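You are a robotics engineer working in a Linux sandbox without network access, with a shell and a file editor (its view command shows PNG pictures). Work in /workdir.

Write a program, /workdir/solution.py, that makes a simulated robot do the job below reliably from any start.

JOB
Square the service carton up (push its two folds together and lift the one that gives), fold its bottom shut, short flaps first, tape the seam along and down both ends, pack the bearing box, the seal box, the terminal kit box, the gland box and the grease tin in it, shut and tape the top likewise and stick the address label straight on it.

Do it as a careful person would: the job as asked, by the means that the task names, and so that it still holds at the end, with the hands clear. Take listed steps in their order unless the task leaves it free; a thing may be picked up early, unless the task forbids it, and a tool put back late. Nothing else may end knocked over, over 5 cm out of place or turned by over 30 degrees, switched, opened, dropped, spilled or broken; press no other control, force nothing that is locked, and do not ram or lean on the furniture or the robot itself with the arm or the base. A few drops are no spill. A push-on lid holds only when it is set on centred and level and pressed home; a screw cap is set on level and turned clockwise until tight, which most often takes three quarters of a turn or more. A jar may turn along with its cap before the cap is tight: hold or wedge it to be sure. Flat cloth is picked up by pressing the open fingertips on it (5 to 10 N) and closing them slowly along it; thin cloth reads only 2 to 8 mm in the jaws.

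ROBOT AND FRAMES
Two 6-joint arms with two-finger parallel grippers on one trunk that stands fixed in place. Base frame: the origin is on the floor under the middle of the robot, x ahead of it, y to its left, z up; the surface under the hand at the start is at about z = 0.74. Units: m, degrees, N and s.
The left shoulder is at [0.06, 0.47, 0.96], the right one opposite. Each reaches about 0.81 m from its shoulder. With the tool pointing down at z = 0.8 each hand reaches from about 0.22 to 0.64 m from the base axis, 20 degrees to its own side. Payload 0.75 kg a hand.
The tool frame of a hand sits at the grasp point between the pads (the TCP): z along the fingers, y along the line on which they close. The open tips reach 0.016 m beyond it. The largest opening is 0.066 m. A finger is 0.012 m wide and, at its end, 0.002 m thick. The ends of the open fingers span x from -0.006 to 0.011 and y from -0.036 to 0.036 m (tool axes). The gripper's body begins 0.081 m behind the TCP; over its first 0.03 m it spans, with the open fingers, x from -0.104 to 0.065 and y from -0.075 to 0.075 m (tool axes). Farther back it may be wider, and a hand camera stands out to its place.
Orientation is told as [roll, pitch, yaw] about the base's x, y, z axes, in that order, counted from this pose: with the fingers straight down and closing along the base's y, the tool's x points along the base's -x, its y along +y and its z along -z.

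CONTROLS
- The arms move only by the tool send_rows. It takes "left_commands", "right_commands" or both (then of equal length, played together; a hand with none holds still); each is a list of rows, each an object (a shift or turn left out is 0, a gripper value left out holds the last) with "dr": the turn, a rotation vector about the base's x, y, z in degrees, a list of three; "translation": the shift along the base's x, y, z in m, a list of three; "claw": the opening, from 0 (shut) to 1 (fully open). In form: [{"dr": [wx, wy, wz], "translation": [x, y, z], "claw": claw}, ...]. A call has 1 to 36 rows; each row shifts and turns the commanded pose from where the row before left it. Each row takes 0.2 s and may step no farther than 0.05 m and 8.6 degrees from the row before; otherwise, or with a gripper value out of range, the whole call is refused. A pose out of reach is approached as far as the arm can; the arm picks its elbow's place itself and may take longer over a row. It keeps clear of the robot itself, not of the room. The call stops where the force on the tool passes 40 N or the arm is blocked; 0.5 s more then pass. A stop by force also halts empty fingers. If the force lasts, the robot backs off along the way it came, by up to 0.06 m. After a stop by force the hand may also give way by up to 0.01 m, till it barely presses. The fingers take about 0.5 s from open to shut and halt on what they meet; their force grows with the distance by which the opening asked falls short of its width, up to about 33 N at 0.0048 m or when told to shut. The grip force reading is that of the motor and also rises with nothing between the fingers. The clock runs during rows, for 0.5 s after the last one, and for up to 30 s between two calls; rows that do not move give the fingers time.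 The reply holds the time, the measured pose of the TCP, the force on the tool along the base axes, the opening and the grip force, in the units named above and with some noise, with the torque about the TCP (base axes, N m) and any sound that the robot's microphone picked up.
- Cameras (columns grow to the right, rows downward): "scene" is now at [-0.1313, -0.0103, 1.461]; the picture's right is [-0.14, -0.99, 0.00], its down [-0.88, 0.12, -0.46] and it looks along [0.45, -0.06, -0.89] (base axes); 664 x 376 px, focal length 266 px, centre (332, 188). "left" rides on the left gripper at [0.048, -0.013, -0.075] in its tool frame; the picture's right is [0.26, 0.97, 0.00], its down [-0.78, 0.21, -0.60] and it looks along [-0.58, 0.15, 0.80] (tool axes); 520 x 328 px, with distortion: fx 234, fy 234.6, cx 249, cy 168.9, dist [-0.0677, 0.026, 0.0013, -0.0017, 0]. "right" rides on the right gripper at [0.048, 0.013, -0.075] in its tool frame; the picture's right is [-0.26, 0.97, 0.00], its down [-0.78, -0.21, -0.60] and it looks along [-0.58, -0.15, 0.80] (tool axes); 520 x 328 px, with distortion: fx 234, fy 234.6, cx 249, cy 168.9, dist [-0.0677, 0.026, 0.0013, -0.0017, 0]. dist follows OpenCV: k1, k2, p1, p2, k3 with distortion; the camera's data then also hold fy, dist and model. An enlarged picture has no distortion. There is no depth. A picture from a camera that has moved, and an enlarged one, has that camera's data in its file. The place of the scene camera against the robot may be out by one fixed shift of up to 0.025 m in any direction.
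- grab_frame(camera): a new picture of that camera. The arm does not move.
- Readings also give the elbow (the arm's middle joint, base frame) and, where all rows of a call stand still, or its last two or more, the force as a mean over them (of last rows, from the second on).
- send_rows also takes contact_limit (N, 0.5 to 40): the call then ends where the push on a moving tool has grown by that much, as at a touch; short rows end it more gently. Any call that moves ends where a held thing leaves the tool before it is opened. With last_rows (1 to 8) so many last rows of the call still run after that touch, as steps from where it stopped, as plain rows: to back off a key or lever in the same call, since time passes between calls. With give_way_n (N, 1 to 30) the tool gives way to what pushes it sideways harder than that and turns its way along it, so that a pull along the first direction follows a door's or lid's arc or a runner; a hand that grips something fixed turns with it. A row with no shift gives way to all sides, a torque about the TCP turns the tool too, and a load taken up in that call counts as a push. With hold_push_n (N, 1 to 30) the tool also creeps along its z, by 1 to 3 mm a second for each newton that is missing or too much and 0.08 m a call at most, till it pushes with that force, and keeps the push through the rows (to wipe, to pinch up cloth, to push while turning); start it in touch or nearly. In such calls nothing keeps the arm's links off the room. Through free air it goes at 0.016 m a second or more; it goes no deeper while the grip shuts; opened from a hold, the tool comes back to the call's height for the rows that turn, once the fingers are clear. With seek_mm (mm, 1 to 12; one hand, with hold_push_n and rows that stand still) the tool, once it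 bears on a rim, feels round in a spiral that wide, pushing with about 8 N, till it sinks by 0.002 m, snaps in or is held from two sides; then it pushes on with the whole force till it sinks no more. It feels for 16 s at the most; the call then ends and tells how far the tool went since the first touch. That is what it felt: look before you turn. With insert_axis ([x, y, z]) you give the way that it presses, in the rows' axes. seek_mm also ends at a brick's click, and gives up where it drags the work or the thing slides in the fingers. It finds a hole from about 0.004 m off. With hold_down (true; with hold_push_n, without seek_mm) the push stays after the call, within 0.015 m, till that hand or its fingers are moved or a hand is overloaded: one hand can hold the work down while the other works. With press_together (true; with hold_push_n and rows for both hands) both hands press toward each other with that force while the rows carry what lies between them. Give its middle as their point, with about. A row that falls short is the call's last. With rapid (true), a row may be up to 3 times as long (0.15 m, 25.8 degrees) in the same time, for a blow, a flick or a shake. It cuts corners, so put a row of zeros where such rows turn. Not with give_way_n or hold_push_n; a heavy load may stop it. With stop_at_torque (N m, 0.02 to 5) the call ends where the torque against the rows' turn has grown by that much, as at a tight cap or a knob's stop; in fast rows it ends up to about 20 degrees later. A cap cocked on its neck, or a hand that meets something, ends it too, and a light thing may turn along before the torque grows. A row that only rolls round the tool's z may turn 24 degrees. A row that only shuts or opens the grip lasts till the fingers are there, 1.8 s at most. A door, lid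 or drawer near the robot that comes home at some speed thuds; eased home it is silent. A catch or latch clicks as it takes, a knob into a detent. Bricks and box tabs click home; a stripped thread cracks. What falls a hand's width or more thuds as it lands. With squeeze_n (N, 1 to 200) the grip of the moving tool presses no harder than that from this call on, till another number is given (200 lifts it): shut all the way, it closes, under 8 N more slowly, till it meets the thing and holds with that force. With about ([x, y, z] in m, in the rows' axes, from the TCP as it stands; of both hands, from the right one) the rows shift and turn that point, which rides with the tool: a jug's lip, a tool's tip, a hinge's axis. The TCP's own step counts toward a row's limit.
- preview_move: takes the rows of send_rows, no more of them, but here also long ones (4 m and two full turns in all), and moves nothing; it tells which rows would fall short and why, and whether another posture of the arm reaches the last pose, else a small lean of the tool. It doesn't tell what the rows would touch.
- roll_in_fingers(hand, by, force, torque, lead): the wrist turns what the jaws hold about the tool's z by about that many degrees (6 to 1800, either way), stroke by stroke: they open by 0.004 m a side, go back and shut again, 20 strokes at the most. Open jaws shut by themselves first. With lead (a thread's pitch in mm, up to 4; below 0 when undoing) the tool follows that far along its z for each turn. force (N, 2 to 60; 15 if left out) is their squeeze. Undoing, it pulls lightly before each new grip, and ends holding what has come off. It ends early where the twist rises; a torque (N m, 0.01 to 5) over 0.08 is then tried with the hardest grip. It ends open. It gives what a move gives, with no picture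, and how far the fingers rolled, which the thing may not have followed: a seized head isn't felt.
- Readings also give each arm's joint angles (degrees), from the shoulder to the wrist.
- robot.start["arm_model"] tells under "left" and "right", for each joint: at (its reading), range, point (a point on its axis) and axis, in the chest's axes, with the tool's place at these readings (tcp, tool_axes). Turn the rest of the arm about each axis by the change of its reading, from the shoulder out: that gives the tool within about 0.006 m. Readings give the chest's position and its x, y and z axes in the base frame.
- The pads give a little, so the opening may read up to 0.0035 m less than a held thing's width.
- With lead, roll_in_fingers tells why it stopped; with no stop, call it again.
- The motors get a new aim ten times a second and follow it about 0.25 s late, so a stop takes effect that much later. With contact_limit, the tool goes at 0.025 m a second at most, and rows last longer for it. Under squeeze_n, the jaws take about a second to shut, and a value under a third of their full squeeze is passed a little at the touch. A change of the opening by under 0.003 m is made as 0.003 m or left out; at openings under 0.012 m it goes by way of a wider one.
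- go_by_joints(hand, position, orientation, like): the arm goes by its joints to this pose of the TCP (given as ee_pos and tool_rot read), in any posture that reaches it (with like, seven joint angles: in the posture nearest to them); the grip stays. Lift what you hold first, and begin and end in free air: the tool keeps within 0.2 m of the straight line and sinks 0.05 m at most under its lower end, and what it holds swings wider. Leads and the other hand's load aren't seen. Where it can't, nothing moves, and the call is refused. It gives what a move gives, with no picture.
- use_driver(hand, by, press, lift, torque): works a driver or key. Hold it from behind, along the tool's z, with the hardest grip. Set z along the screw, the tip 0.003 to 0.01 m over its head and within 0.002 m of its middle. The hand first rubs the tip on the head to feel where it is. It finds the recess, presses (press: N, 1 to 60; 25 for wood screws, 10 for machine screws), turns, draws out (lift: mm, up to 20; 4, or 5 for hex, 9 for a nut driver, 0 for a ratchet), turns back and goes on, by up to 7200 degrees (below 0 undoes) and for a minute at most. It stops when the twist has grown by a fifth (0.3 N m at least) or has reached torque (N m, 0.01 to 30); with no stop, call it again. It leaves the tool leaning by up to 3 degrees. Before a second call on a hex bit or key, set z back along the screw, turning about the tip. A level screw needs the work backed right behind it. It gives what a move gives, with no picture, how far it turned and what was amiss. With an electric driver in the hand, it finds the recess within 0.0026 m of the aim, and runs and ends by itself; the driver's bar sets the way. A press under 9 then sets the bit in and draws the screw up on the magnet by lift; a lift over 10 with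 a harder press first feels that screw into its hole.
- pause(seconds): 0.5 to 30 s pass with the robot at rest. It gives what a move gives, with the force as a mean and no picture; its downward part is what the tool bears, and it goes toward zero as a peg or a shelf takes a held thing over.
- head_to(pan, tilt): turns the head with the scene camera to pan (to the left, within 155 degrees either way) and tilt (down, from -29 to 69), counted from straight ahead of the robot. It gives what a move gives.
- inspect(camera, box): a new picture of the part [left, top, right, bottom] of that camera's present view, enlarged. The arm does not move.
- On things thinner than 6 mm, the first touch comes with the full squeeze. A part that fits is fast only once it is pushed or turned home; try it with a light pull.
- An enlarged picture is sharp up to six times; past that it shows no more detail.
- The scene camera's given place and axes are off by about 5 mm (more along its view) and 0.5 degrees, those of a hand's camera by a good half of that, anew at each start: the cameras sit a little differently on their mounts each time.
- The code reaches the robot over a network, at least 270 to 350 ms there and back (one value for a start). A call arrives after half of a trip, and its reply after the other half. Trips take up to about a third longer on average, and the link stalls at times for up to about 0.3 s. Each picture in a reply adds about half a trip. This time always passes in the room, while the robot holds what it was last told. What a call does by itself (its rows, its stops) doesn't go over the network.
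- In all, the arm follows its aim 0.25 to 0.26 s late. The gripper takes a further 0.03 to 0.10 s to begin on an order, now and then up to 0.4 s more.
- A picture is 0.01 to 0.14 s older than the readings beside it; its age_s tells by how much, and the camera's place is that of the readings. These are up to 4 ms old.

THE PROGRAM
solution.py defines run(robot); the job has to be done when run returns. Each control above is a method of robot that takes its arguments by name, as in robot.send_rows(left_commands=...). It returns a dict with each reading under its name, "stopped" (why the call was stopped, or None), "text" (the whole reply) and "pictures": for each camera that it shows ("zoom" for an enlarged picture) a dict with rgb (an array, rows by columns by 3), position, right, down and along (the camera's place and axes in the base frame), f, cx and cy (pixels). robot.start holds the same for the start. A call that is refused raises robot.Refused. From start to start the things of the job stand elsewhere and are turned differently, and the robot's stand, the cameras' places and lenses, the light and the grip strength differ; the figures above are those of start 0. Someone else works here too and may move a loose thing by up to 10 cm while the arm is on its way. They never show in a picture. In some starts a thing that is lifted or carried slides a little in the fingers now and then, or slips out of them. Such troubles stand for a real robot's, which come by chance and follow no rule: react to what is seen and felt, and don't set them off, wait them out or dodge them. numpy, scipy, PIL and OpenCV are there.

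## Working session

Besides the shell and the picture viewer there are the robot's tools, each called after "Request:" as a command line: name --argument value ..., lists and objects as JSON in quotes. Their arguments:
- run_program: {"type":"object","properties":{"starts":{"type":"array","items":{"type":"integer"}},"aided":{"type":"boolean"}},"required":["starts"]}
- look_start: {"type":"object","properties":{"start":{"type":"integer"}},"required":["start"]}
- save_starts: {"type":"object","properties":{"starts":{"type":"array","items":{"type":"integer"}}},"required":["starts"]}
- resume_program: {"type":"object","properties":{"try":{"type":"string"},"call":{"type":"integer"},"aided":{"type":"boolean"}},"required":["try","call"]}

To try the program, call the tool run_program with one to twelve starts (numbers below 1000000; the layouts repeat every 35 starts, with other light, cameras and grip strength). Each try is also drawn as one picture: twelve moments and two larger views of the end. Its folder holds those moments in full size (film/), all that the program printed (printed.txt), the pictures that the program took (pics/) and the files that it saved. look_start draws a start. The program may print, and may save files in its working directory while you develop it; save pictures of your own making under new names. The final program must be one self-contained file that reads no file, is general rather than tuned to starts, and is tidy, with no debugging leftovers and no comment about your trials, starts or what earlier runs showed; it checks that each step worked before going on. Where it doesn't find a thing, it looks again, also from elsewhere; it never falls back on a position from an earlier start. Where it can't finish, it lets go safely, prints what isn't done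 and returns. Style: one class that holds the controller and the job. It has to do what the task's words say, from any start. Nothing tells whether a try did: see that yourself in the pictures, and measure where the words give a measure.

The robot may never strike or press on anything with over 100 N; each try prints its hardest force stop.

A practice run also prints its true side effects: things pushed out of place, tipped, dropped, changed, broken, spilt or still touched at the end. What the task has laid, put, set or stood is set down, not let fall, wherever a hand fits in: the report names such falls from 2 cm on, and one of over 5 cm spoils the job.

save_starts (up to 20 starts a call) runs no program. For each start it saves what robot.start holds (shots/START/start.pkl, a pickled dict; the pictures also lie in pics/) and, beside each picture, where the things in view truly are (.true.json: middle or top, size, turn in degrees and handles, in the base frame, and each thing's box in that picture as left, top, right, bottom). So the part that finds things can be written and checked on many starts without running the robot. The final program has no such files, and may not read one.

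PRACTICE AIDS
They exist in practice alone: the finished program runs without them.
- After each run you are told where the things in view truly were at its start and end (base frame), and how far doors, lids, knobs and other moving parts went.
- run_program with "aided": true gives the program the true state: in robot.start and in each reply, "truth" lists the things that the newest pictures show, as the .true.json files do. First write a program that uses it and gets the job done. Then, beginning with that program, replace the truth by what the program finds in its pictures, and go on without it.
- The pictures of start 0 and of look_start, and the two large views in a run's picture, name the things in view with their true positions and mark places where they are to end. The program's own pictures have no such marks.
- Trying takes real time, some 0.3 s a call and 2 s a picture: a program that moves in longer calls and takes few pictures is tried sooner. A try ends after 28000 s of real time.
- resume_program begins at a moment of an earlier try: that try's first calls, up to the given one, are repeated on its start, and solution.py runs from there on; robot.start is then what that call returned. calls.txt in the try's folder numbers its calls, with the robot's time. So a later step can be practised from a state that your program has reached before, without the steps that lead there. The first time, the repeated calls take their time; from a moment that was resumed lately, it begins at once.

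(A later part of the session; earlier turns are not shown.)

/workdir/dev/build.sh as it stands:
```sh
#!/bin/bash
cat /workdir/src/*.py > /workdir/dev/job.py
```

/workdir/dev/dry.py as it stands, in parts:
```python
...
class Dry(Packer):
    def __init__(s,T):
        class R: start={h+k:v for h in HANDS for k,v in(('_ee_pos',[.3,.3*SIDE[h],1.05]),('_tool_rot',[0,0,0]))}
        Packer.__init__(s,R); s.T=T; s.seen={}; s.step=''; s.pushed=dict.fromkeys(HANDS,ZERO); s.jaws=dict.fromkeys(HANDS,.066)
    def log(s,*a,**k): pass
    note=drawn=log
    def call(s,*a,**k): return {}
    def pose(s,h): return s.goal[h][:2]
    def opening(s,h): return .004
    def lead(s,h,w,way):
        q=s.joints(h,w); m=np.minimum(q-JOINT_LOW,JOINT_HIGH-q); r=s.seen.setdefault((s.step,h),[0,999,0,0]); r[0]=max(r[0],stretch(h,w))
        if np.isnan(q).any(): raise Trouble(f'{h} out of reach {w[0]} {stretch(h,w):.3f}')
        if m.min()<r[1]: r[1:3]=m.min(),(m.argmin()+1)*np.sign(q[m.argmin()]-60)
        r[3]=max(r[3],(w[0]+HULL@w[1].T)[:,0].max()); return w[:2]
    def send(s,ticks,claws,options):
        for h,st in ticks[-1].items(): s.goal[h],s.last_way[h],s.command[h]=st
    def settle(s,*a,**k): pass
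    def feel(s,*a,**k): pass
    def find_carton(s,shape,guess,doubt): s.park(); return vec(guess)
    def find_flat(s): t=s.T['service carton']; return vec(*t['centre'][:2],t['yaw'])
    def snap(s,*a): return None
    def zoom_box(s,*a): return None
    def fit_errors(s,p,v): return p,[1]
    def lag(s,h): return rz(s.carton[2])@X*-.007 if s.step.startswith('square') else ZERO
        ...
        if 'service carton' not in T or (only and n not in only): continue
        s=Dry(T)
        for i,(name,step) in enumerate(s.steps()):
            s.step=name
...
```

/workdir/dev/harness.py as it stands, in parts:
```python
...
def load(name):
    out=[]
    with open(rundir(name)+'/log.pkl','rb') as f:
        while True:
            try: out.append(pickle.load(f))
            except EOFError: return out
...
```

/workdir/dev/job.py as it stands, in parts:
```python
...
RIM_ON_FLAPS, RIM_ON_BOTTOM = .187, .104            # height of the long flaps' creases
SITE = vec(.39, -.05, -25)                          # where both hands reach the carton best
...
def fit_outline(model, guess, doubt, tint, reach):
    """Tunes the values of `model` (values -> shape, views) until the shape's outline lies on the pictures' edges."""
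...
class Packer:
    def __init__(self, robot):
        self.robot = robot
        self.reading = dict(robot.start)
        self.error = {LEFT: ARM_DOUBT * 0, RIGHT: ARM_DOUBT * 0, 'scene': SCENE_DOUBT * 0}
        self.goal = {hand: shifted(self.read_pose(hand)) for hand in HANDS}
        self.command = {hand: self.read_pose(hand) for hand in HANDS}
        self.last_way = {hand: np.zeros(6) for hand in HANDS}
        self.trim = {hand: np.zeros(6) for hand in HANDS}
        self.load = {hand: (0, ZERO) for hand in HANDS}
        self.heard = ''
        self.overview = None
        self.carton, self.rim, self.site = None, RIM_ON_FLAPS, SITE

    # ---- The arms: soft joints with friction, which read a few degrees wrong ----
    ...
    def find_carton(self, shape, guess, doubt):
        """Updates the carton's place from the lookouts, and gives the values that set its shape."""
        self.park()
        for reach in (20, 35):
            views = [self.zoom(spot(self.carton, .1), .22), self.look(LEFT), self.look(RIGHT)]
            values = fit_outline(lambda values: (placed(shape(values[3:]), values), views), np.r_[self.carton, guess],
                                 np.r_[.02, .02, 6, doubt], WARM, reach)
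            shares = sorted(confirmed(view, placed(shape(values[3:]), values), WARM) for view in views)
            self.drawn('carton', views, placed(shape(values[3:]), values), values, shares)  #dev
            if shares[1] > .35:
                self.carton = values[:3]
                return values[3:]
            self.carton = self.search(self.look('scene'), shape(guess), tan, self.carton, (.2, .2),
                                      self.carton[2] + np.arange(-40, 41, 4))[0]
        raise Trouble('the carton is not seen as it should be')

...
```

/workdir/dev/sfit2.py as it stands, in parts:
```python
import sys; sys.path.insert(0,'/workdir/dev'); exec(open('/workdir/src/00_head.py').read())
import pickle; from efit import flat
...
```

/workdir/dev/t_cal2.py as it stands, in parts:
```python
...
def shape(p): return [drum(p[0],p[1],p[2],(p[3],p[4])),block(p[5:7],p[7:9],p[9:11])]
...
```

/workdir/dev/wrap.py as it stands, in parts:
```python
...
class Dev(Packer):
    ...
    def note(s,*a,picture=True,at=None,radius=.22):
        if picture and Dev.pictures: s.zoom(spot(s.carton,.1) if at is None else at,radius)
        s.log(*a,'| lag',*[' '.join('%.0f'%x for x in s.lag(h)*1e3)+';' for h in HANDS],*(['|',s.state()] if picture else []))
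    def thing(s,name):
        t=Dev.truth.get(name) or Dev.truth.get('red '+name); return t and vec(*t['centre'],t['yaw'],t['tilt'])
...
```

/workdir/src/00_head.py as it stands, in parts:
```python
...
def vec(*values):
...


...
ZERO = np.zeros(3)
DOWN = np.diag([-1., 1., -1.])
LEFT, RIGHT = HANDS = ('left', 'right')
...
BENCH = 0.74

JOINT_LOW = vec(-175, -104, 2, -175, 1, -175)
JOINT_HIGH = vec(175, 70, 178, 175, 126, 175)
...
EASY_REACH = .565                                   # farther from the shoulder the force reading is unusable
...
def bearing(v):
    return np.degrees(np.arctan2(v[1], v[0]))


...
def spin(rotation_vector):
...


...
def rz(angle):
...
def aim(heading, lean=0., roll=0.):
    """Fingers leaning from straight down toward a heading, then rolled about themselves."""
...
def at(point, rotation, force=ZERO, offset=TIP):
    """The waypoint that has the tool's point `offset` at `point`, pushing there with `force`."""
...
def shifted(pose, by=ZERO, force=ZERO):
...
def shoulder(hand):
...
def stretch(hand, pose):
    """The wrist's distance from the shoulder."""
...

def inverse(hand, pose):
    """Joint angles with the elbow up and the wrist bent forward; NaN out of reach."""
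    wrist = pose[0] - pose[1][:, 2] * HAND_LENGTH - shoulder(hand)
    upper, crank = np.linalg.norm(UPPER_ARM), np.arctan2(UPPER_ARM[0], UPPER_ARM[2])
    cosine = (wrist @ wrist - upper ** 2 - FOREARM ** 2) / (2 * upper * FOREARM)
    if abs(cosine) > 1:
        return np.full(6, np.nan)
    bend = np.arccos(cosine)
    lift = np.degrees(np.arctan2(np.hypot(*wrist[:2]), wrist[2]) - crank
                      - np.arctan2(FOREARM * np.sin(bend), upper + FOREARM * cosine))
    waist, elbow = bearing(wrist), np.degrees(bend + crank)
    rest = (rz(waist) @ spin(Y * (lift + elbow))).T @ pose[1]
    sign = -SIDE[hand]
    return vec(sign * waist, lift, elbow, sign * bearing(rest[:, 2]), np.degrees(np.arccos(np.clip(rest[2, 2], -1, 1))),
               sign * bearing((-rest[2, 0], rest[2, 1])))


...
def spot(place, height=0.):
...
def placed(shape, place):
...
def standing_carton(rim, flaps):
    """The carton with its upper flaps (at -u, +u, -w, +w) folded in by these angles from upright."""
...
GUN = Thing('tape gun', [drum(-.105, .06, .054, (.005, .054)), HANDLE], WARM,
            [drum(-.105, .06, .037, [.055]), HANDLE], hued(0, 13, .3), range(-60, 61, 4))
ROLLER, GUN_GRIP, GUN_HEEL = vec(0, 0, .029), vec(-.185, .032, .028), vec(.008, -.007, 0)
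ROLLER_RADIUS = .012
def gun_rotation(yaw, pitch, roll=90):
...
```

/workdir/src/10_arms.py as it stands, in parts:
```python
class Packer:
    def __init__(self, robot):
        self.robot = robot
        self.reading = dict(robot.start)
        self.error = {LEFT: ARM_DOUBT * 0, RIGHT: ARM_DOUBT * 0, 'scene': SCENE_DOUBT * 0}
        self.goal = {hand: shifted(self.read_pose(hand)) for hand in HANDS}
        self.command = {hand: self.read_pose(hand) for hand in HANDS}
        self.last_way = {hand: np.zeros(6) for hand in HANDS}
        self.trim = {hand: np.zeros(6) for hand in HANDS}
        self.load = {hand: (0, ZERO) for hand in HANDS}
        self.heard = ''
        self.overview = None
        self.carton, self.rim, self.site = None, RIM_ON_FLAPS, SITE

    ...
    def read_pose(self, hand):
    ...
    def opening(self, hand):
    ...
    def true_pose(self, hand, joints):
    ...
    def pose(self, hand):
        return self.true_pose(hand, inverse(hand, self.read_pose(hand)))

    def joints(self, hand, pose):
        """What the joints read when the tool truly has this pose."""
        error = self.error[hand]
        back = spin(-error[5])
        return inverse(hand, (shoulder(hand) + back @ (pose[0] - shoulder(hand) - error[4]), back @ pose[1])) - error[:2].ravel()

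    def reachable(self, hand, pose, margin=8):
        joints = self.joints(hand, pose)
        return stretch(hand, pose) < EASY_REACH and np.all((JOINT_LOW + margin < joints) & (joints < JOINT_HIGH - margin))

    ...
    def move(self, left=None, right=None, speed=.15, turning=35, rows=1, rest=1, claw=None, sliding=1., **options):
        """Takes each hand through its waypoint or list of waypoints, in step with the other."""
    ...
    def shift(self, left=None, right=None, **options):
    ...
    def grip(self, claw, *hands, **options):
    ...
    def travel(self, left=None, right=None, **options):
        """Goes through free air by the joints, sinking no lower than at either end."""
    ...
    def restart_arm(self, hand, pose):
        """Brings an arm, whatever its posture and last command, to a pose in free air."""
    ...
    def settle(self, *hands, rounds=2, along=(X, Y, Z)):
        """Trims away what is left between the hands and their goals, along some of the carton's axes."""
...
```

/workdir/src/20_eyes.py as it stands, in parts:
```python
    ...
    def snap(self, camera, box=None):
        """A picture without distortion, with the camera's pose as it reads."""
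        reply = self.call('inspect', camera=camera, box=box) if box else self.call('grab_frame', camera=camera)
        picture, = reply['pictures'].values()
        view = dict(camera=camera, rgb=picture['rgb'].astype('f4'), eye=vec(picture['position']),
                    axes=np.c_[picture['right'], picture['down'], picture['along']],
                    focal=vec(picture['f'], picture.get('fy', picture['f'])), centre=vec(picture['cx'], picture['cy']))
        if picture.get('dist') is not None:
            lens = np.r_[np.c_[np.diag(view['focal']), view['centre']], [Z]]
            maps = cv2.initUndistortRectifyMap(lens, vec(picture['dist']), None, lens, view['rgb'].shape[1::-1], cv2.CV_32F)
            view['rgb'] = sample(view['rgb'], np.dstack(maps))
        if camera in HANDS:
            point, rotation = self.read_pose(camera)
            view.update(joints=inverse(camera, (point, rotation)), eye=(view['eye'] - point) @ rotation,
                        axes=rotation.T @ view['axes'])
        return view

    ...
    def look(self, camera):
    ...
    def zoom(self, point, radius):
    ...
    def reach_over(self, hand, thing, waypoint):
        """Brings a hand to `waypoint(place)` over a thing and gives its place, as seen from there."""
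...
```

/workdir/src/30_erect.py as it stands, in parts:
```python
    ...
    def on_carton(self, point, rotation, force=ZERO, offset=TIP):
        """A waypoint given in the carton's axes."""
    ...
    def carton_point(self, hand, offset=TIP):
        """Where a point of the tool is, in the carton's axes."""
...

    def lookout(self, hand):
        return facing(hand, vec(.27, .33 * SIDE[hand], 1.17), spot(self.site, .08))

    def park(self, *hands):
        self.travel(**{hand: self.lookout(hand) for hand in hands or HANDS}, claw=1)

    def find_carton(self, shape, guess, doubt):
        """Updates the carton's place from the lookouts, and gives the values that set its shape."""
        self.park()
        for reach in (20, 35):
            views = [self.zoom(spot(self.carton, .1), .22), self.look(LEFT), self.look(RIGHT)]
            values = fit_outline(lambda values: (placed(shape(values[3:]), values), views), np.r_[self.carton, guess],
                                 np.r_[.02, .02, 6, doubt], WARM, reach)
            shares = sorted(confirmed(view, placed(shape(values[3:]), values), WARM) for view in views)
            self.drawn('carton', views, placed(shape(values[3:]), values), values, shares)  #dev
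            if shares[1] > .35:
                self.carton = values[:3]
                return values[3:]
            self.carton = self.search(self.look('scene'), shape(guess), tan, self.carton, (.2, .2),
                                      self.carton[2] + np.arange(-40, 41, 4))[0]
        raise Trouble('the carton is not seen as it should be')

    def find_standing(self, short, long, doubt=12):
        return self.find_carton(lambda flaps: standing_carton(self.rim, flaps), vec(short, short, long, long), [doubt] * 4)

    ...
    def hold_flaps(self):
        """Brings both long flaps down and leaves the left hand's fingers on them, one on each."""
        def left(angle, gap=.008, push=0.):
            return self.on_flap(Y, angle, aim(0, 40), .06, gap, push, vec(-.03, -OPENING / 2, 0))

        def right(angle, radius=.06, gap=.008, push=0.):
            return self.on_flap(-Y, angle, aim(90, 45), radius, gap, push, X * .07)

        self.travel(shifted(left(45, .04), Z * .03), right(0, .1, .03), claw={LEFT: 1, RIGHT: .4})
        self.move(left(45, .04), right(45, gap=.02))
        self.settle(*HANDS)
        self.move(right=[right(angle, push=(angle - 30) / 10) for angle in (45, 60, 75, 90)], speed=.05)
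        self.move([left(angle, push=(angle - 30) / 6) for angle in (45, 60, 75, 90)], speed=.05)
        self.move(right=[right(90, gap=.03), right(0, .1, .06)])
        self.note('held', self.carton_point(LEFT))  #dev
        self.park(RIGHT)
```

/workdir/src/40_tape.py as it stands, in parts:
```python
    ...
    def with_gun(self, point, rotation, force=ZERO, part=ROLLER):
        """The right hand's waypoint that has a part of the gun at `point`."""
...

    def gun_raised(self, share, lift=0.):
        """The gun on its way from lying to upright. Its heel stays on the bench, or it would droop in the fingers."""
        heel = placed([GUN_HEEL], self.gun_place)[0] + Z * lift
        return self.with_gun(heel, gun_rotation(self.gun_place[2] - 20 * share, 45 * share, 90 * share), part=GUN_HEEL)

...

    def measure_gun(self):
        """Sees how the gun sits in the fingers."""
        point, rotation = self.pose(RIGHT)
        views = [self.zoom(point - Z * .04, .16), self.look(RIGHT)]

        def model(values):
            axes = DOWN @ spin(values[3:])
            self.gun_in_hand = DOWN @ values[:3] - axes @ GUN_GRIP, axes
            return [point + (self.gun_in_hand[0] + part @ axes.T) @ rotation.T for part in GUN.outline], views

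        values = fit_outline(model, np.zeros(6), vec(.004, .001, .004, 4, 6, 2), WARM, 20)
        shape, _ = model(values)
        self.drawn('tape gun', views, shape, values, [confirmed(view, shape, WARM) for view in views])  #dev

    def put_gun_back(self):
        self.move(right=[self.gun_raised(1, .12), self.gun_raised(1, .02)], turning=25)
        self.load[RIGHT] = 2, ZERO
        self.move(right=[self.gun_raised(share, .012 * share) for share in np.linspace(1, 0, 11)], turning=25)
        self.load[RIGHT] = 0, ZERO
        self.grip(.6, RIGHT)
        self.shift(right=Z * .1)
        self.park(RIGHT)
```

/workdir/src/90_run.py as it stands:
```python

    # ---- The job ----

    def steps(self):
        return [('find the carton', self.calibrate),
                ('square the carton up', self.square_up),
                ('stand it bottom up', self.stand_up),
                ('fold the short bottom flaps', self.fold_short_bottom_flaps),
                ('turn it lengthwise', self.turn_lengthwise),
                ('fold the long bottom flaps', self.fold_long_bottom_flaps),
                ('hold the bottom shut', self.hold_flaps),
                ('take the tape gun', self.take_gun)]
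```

```bash
cd /workdir && python3 - <<'EOF'
def sub(f,a,b):
    s=open(f).read(); assert a in s,(f,a); open(f,'w').write(s.replace(a,b))
H='src/00_head.py'; A='src/10_arms.py'; E='src/20_eyes.py'; C='src/30_erect.py'
sub(H,"JOINT_LOW = vec(-175, -104, 2, -175, 1, -175)","JOINT_LOW = vec(-175, -104, 2, -175, -105, -175)")
sub(H,'''def inverse(hand, pose):
    """Joint angles with the elbow up and the wrist bent forward; NaN out of reach."""''','''def inverse(hand, pose, wrist_bend=1):
    """Joint angles with the elbow up and the wrist bent forward (1) or back (-1); NaN out of reach."""''')
sub(H,'''    return vec(sign * waist, lift, elbow, sign * bearing(rest[:, 2]), np.degrees(np.arccos(np.clip(rest[2, 2], -1, 1))),
               sign * bearing((-rest[2, 0], rest[2, 1])))''','''    return vec(sign * waist, lift, elbow, sign * bearing(rest[:, 2] * wrist_bend),
               wrist_bend * np.degrees(np.arccos(np.clip(rest[2, 2], -1, 1))), sign * bearing(rest[2, :2] * (-1, 1) * wrist_bend))''')
sub(H,"        self.load = {hand: (0, ZERO) for hand in HANDS}\n","        self.load = {hand: (0, ZERO) for hand in HANDS}\n        self.bend = {hand: 1 for hand in HANDS}\n")
sub(A,"inverse(hand, self.read_pose(hand)))","inverse(hand, self.read_pose(hand), self.bend[hand]))")
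sub(A,"""        return inverse(hand, (shoulder(hand) + back @ (pose[0] - shoulder(hand) - error[4]), back @ pose[1])) - error[:2].ravel()""",
"""        pose = shoulder(hand) + back @ (pose[0] - shoulder(hand) - error[4]), back @ pose[1]
        return inverse(hand, pose, self.bend[hand]) - error[:2].ravel()""")
sub(A,"""        return stretch(hand, pose) < EASY_REACH and np.all((JOINT_LOW + margin < joints) & (joints < JOINT_HIGH - margin))""",
"""        return stretch(hand, pose) < EASY_REACH and np.min([joints - JOINT_LOW, JOINT_HIGH - joints, joints[[4] * 6] * self.bend[hand]]) > margin""")
sub(E,"joints=inverse(camera, (point, rotation)), eye=(view['eye'] - point) @ rotation,\n                        axes","joints=inverse(camera, (point, rotation), self.bend[camera]),\n                        eye=(view['eye'] - point) @ rotation, axes")
sub(C,'''    def lookout(self, hand):
        return''','''    def lookout(self, hand):
        if self.bend[hand] < 0:
            return shifted(self.true_pose(hand, vec(0, -10, 115, 0, -25, 0)))
        return''')
sub(C,'''    def find_carton(self, shape, guess, doubt):
        """Updates the carton's place from the lookouts, and gives the values that set its shape."""
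        self.park()
        for reach in (20, 35):
            views = [self.zoom(spot(self.carton, .1), .22), self.look(LEFT), self.look(RIGHT)]''','''    def flip_wrist(self, hand):
        self.park(hand)
        self.bend[hand] *= -1
        self.restart_arm(hand, self.lookout(hand))

    def find_carton(self, shape, guess, doubt, hands=HANDS):
        """Updates the carton's place from the lookouts, and gives the values that set its shape."""
        self.park(*hands)
        for reach in (20, 35):
            views = [self.zoom(spot(self.carton, .1), .22), *map(self.look, hands)]''')
sub(C,'''    def find_standing(self, short, long, doubt=12):
        return self.find_carton(lambda flaps: standing_carton(self.rim, flaps), vec(short, short, long, long), [doubt] * 4)''','''    def find_standing(self, short, long, doubt=12, hands=HANDS):
        return self.find_carton(lambda flaps: standing_carton(self.rim, flaps), np.repeat((short, long), 2), [doubt] * 4, hands)''')
sub(C,"""        self.note('held', self.carton_point(LEFT))  #dev
        self.park(RIGHT)""","""        self.settle(LEFT, along=[Y])
        self.note('held', self.carton_point(LEFT))  #dev
        self.find_standing(90, 90, 3, [RIGHT])""")
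s=open('src/40_tape.py').read()
a=s.index("    def gun_raised("); b=s.index("    def measure_gun")
s=s[:a]+'''    def gun_raising(self, lift=0.):
        """The gun's way from lying to upright. Its heel stays on the bench at first, or it would droop in the fingers."""
        heel, yaw = placed([GUN_HEEL], self.gun_place)[0], self.gun_place[2]
        upright = self.with_gun(vec(.43, -.38, BENCH + .08), gun_rotation(self.site[2], 75))
        return [self.with_gun(heel - X * pull + Z * lift * roll / 60, gun_rotation(yaw - turn, pitch, roll), part=GUN_HEEL)
                for pull, turn, pitch, roll in ((0, 0, 0, 10), (0, 0, 6, 20), (.01, 3, 11, 35), (.03, 8, 15, 48), (.05, 15, 20, 60))
                ] + [upright]

    def take_gun(self):
        """Takes it with the wrist bent back and the hand turned round, as only so no joint meets its end along the seam."""
        def over(place, height=.07):
            rotation = gun_rotation(place[2], 0, 10) @ aim(180)
            return at(placed([GUN_GRIP], place)[0], rotation, offset=Z * height)

        self.flip_wrist(RIGHT)
        self.gun_place = self.reach_over(RIGHT, GUN, over)
        self.move(right=over(self.gun_place, .04), claw=.6)
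        self.settle(RIGHT)
        self.move(right=over(self.gun_place, .002), speed=.05)
        self.settle(RIGHT)
        self.grip(0, RIGHT)
        self.note('gun gripped', self.opening(RIGHT), at=spot(self.gun_place))  #dev
        self.gun_in_hand = -aim(180) @ GUN_GRIP, aim(180)
        self.load[RIGHT] = 2, ZERO
        *on_bench, upright = self.gun_raising()
        self.move(right=on_bench, turning=25)
        self.load[RIGHT] = 4, vec(.06, -.02, 0)
        self.move(right=upright, turning=25, rest=3)
        self.measure_gun()

'''+s[b:]
s=s.replace("axes = DOWN @ spin(values[3:])\n            self.gun_in_hand = DOWN @ values[:3] - axes @ GUN_GRIP, axes","axes = aim(180) @ spin(values[3:])\n            self.gun_in_hand = aim(180) @ values[:3] - axes @ GUN_GRIP, axes")
a=s.index("    def put_gun_back")
s=s[:a]+'''    def put_gun_back(self):
        upright, *on_bench = self.gun_raising(.012)[::-1]
        self.move(right=[shifted(upright, Z * .1), upright], turning=25)
        self.move(right=on_bench[0], turning=25)
        self.load[RIGHT] = 2, ZERO
        self.move(right=on_bench[1:], turning=25)
        self.load[RIGHT] = 0, ZERO
        self.shift(right=-Z * .005, speed=.03)
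        self.grip(.6, RIGHT)
        self.shift(right=-self.goal[RIGHT][1] @ Z * .08)
        self.flip_wrist(RIGHT)

    def tape_seam(self):
        """Rolls the tape up the far end, along the seam and down the near end, and cuts it there."""
        turn, end = rz(self.carton[2]), .124 + ROLLER_RADIUS

        def roller(u, height, pitch, force=ZERO, w=0.):
            point = spot(self.carton, self.rim + .002) + turn @ vec(u, w, height)
            return self.with_gun(point, gun_rotation(self.carton[2], pitch), turn @ force)

        def roll(waypoint, *along):
            self.move(right=waypoint, speed=.03, turning=15, rows=3)
            self.settle(RIGHT, rounds=1, along=along)
            self.roller('roll')  #dev

        def round_edge(*waypoints):
            self.trim[RIGHT] = np.zeros(6)
            self.move(right=list(waypoints), speed=.03, turning=15)
            self.settle(RIGHT)
            self.roller('edge')  #dev

        def beside_seam(height, press=0.):
            return self.on_carton(vec(0, .06, self.rim + .002 + height), aim(-90, 45), -Z * press)

        self.move(right=[roller(.17, .03, 100, w=-.16), roller(.17, 0, 105), roller(end + .012, -.056, 120)])
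        self.settle(RIGHT)
        self.move(right=roller(end, -.056, 120), speed=.03)
        for height, pitch, force in ((-.056, 120, 7), (-.04, 120, 7), (-.025, 120, 7), (-.012, 118, 7), (0, 115, 6.5), (.008, 113, 5)):
            roll(roller(end, height, pitch, -X * force), Y, Z)
        round_edge(roller(end - .003, .016, 110), roller(end - .014, .018, 105))
        for u in (.118, .09, .065, .04):
            roll(roller(u, ROLLER_RADIUS, 100, -Z * 5.5), Y)
        self.shift(left=Z * .025)
        self.move([shifted(self.goal[LEFT], turn @ vec(-.04, .09, .03)), beside_seam(.04), beside_seam(.012)])
        self.move(beside_seam(0, 12), rows=4)
        self.note('side')  #dev
        for u, pitch in ((.01, 88), (-.02, 74), (-.05, 60), (-.08, 48), (-.105, 39), (-.121, 35)):
            roll(roller(u, ROLLER_RADIUS, pitch, -Z * 5.5), Y)
        round_edge(roller(.008 - end, .016, 33), roller(-.008 - end, .01, 32), roller(-.008 - end, -.004, 32))
        for height in (-.004, -.02, -.036, -.052):
            roll(roller(-end, height, 34, X * 7), Y, Z)
        for pitch in (42, 50, 57, 64):
            roll(roller(-end, -.052, pitch, X * 4), Z)
        self.move(right=roller(-end - .03, -.045, 55), speed=.03)
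        self.roller('away')  #dev
        self.move(right=[roller(-end - .03, .04, 55), roller(-end, .04, 65, w=-.16)])
        self.shift(left=Z * .05)
        self.park(LEFT)
        self.note('taped')  #dev
'''
open('src/40_tape.py','w').write(s)
sub('src/90_run.py',"self.take_gun)]","self.take_gun),\n                ('tape the bottom', self.tape_seam),\n                ('put the tape gun back', self.put_gun_back)]")
sub('dev/dry.py',"    note=drawn=log\n","    note=drawn=roller=log\n    def measure_gun(s): pass\n    def reach_over(s,hand,thing,wp):\n        p=s.where(thing); s.travel(**{hand:wp(p)}); return p\n    def where(s,thing):\n        if thing is GUN:\n            r=np.random.default_rng(s.n); yaw=r.uniform(-18,28); g=vec(r.uniform(.38,.53),r.uniform(-.52,-.36)); return vec(*(g-(rz(yaw)@GUN_GRIP)[:2]),yaw)\n        t=s.T[thing.name]; return vec(*t['centre'][:2],t['yaw'])\n")
sub('dev/dry.py',"def find_carton(s,shape,guess,doubt): s.park(); return vec(guess)","def find_carton(s,shape,guess,doubt,hands=HANDS): s.park(*hands); return vec(guess)")
sub('dev/dry.py',"s=Dry(T)\n","s=Dry(T); s.n=n\n")
sub('dev/dry.py',"m=np.minimum(q-JOINT_LOW,JOINT_HIGH-q);","m=np.minimum(q-JOINT_LOW,JOINT_HIGH-q); m[4]=min(m[4],abs(q[4]));")
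EOF
python3 dev/dry.py 5
```

```text
Traceback (most recent call last):
  File "<stdin>", line 11, in <module>
  File "<stdin>", line 2, in sub
AssertionError: ('src/00_head.py', '        self.load = {hand: (0, ZERO) for hand in HANDS}\n')
Traceback (most recent call last):
  File "/workdir/dev/dry.py", line 48, in <module>
    try: step()
         ~~~~^^
  File "/workdir/dev/job.py", line 877, in take_gun
    self.gun_place = self.reach_over(RIGHT, GUN, over)
                     ~~~~~~~~~~~~~~~^^^^^^^^^^^^^^^^^^
  File "/workdir/dev/job.py", line 556, in reach_over
    place = self.find(thing)
  File "/workdir/dev/job.py", line 547, in find
    place, match = self.search(self.look('scene'), thing.patch, thing.likeness, vec(.47, 0), (.33, .7), thing.yaws)
                               ~~~~~~~~~^^^^^^^^^
  File "/workdir/dev/job.py", line 506, in look
    return self.corrected(self.snap(camera))
           ~~~~~~~~~~~~~~^^^^^^^^^^^^^^^^^^^
  File "/workdir/dev/job.py", line 500, in corrected
    camera = view['camera']
             ~~~~^^^^^^^^^^
TypeError: 'NoneType' object is not subscriptable
```

```bash
cd /workdir && cat > dev/ed.py <<'EOF'
"sub(a,b): replaces a unique text in src/*.py; between(a,b,new): from a up to b. Failures are reported, the rest goes on."
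import glob
def _file(a,files):
    hit=[f for f in files or sorted(glob.glob('/workdir/src/*.py')) if a in open(f).read()]
    if len(hit)!=1 or open(hit[0]).read().count(a)!=1: print('FAILED',len(hit),repr(a[:90])); return None
    return hit[0]
def sub(a,b,f=None):
    f=_file(a,f and [f])
    if f: s=open(f).read(); open(f,'w').write(s.replace(a,b))
def between(a,b,new,f=None):
    f=_file(a,f and [f])
    if f: s=open(f).read(); i=s.index(a); j=s.index(b,i) if b else len(s); open(f,'w').write(s[:i]+new+s[j:])
EOF
PYTHONPATH=dev python3 - <<'EOF'
from ed import *
sub("        self.load = {hand: (0, ZERO) for hand in HANDS}\n","        self.load = {hand: (0, ZERO) for hand in HANDS}\n        self.bend = {hand: 1 for hand in HANDS}\n")
sub("        self.carton, self.rim, self.site = None, RIM_ON_FLAPS, SITE\n","        self.carton, self.rim, self.slant, self.site = None, RIM_ON_FLAPS, 0, SITE\n        self.gun_place, self.gun_in_hand = None, None\n")
sub("inverse(hand, self.read_pose(hand)))","inverse(hand, self.read_pose(hand), self.bend[hand]))")
sub("""        return inverse(hand, (shoulder(hand) + back @ (pose[0] - shoulder(hand) - error[4]), back @ pose[1])) - error[:2].ravel()""",
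"""        pose = shoulder(hand) + back @ (pose[0] - shoulder(hand) - error[4]), back @ pose[1]
        return inverse(hand, pose, self.bend[hand]) - error[:2].ravel()""")
sub("""        return stretch(hand, pose) < EASY_REACH and np.all((JOINT_LOW + margin < joints) & (joints < JOINT_HIGH - margin))""",
"""        play = np.r_[joints - JOINT_LOW, JOINT_HIGH - joints, joints[4] * self.bend[hand] - 1]
        return stretch(hand, pose) < EASY_REACH and play.min() > margin""")
sub("joints=inverse(camera, (point, rotation)), eye=(view['eye'] - point) @ rotation,\n                        axes","joints=inverse(camera, (point, rotation), self.bend[camera]),\n                        eye=(view['eye'] - point) @ rotation, axes")
sub('''    def lookout(self, hand):
        return''','''    def lookout(self, hand):
        if self.bend[hand] < 0:
            return shifted(self.true_pose(hand, vec(0, -10, 115, 0, -25, 0)))
        return''')
between("    def find_carton(","            values = fit_outline(lambda values: (placed(shape(values[3:])",'''    def flip_wrist(self, hand):
        self.park(hand)
        self.bend[hand] *= -1
        self.restart_arm(hand, self.lookout(hand))

    def find_carton(self, shape, guess, doubt, hands=HANDS):
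        """Updates the carton's place from the lookouts, and gives the values that set its shape."""
        self.park(*hands)
        for reach in (20, 35):
            views = [self.zoom(spot(self.carton, .1), .22), *map(self.look, hands)]
''')
between("    def find_standing(","    def find_flat",'''    def find_standing(self, short, long, doubt=12, hands=HANDS):
        return self.find_carton(lambda flaps: standing_carton(self.rim, flaps), np.repeat((short, long), 2), [doubt] * 4, hands)

''')
sub("""        self.note('held', self.carton_point(LEFT))  #dev
        self.park(RIGHT)""","""        self.settle(LEFT, along=[Y])
        self.note('held', self.carton_point(LEFT))  #dev
        self.find_standing(90, 90, 3, [RIGHT])""")
between("    def gun_raised(","    def measure_gun",'''    def gun_raising(self, lift=0.):
        """The gun's way from lying to upright. Its heel stays on the bench at first, or it would droop in the fingers."""
        heel, yaw = placed([GUN_HEEL], self.gun_place)[0], self.gun_place[2]
        upright = self.with_gun(vec(.43, -.38, BENCH + .08), gun_rotation(self.site[2], 75))
        return [self.with_gun(heel - X * pull + Z * lift * roll / 60, gun_rotation(yaw - turn, pitch, roll), part=GUN_HEEL)
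                for pull, turn, pitch, roll in ((0, 0, 0, 10), (0, 0, 6, 20), (.01, 3, 11, 35), (.03, 8, 15, 48), (.05, 15, 20, 60))
                ] + [upright]

    def take_gun(self):
        """Takes it with the wrist bent back and the hand turned round, as only so no joint meets its end along the seam."""
        def over(place, height=.07):
            return at(placed([GUN_GRIP], place)[0], gun_rotation(place[2], 0, 10) @ aim(180), offset=Z * height)

        self.flip_wrist(RIGHT)
        self.gun_place = self.reach_over(RIGHT, GUN, over)
        self.move(right=over(self.gun_place, .04), claw=.6)
        self.settle(RIGHT)
        self.move(right=over(self.gun_place, .002), speed=.05)
        self.settle(RIGHT)
        self.grip(0, RIGHT)
        self.note('gun gripped', self.opening(RIGHT), at=spot(self.gun_place))  #dev
        self.gun_in_hand = -aim(180) @ GUN_GRIP, aim(180)
        self.load[RIGHT] = 2, ZERO
        *on_bench, upright = self.gun_raising()
        self.move(right=on_bench, turning=25)
        self.load[RIGHT] = 4, vec(.06, -.02, 0)
        self.move(right=upright, turning=25, rest=3)
        self.measure_gun()

''')
sub("axes = DOWN @ spin(values[3:])\n            self.gun_in_hand = DOWN @ values[:3] - axes @ GUN_GRIP, axes","axes = aim(180) @ spin(values[3:])\n            self.gun_in_hand = aim(180) @ values[:3] - axes @ GUN_GRIP, axes")
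between("    def put_gun_back",None,'''    def put_gun_back(self):
        upright, *on_bench = self.gun_raising(.012)[::-1]
        self.move(right=[shifted(upright, Z * .1), upright], turning=25)
        self.move(right=on_bench[0], turning=25)
        self.load[RIGHT] = 2, ZERO
        self.move(right=on_bench[1:], turning=25)
        self.load[RIGHT] = 0, ZERO
        self.shift(right=-Z * .005, speed=.03)
        self.grip(.6, RIGHT)
        self.shift(right=-self.goal[RIGHT][1] @ Z * .08)
        self.flip_wrist(RIGHT)

    def tape_seam(self):
        """Rolls the tape up the far end, along the seam and down the near end, and cuts it there."""
        turn, end = rz(self.carton[2]), .124 + ROLLER_RADIUS

        def roller(u, height, pitch, force=ZERO, w=0.):
            point = spot(self.carton, self.rim + .002) + turn @ vec(u, w, height)
            return self.with_gun(point, gun_rotation(self.carton[2], pitch), turn @ force)

        def roll(waypoint, *along):
            self.move(right=waypoint, speed=.03, turning=15, rows=3)
            self.settle(RIGHT, rounds=1, along=along)
            self.roller('roll')  #dev

        def round_edge(*waypoints):
            self.trim[RIGHT] = np.zeros(6)
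            self.move(right=list(waypoints), speed=.03, turning=15)
            self.settle(RIGHT)
            self.roller('edge')  #dev

        def beside_seam(height, press=0.):
            return self.on_carton(vec(0, .06, self.rim + .002 + height), aim(-90, 45), -Z * press)

        self.move(right=[roller(.17, .03, 100, w=-.16), roller(.17, 0, 105), roller(end + .012, -.056, 120)])
        self.settle(RIGHT)
        self.move(right=roller(end, -.056, 120), speed=.03)
        for height, pitch, force in ((-.056, 120, 7), (-.04, 120, 7), (-.025, 120, 7), (-.012, 118, 7), (0, 115, 6.5), (.008, 113, 5)):
            roll(roller(end, height, pitch, -X * force), Y, Z)
        round_edge(roller(end - .003, .016, 110), roller(end - .014, .018, 105))
        for u in (.118, .09, .065, .04):
            roll(roller(u, ROLLER_RADIUS, 100, -Z * 5.5), Y)
        self.shift(left=Z * .025)
        self.move([shifted(self.goal[LEFT], turn @ vec(-.04, .09, .03)), beside_seam(.04), beside_seam(.012)])
        self.move(beside_seam(0, 12), rows=4)
        self.note('side')  #dev
        for u, pitch in ((.01, 88), (-.02, 74), (-.05, 60), (-.08, 48), (-.105, 39), (-.121, 35)):
            roll(roller(u, ROLLER_RADIUS, pitch, -Z * 5.5), Y)
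        round_edge(roller(.008 - end, .016, 33), roller(-.008 - end, .01, 32), roller(-.008 - end, -.004, 32))
        for height in (-.004, -.02, -.036, -.052):
            roll(roller(-end, height, 34, X * 7), Y, Z)
        for pitch in (42, 50, 57, 64):
            roll(roller(-end, -.052, pitch, X * 4), Z)
        self.move(right=roller(-end - .03, -.045, 55), speed=.03)
        self.roller('away')  #dev
        self.move(right=[roller(-end - .03, .04, 55), roller(-end, .04, 65, w=-.16)])
        self.shift(left=Z * .05)
        self.park(LEFT)
        self.note('taped')  #dev
''')
sub("self.take_gun)]","self.take_gun),\n                ('tape the bottom', self.tape_seam),\n                ('put the tape gun back', self.put_gun_back)]")
D='/workdir/dev/dry.py'
sub("    note=drawn=log\n","    note=drawn=roller=log\n    def measure_gun(s): pass\n    def reach_over(s,hand,thing,wp):\n        p=s.where(thing); s.travel(**{hand:wp(p)}); return p\n    def where(s,thing):\n        if thing is GUN:\n            r=np.random.default_rng(s.n); yaw=r.uniform(-18,28); g=vec(r.uniform(.38,.53),r.uniform(-.52,-.36)); return vec(*(g-(rz(yaw)@GUN_GRIP)[:2]),yaw)\n        t=s.T[thing.name]; return vec(*t['centre'][:2],t['yaw'])\n",D)
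sub("def find_carton(s,shape,guess,doubt): s.park(); return vec(guess)","def find_carton(s,shape,guess,doubt,hands=HANDS): s.park(*hands); return vec(guess)",D)
sub("s=Dry(T)\n","s=Dry(T); s.n=n\n",D)
sub("m=np.minimum(q-JOINT_LOW,JOINT_HIGH-q);","m=np.minimum(q-JOINT_LOW,JOINT_HIGH-q); m[4]=min(m[4],abs(q[4]));",D)
EOF
python3 dev/dry.py 5
```

```text
fold the long bottom flaps      left   stretch 0.596 (16) margin 16 q-2 (14) x 0.63 (16)
fold the long bottom flaps      right  stretch 0.437 (24) margin 20 q-5 (1) x 0.48 (16)
hold the bottom shut            left   stretch 0.533 (16) margin 36 q-2 (14) x 0.47 (16)
hold the bottom shut            right  stretch 0.457 (16) margin 28 q-5 (1) x 0.54 (16)
take the tape gun               right  stretch 0.526 (1) margin 6 q-4 (1) x 0.63 (13)
tape the bottom                 right  stretch 0.557 (16) margin 20 q-5 (14) x 0.72 (16)
tape the bottom                 left   stretch 0.598 (16) margin 17 q-2 (14) x 0.58 (16)
put the tape gun back           right  stretch 0.527 (1) margin 5 q-4 (5) x 0.63 (13)
```

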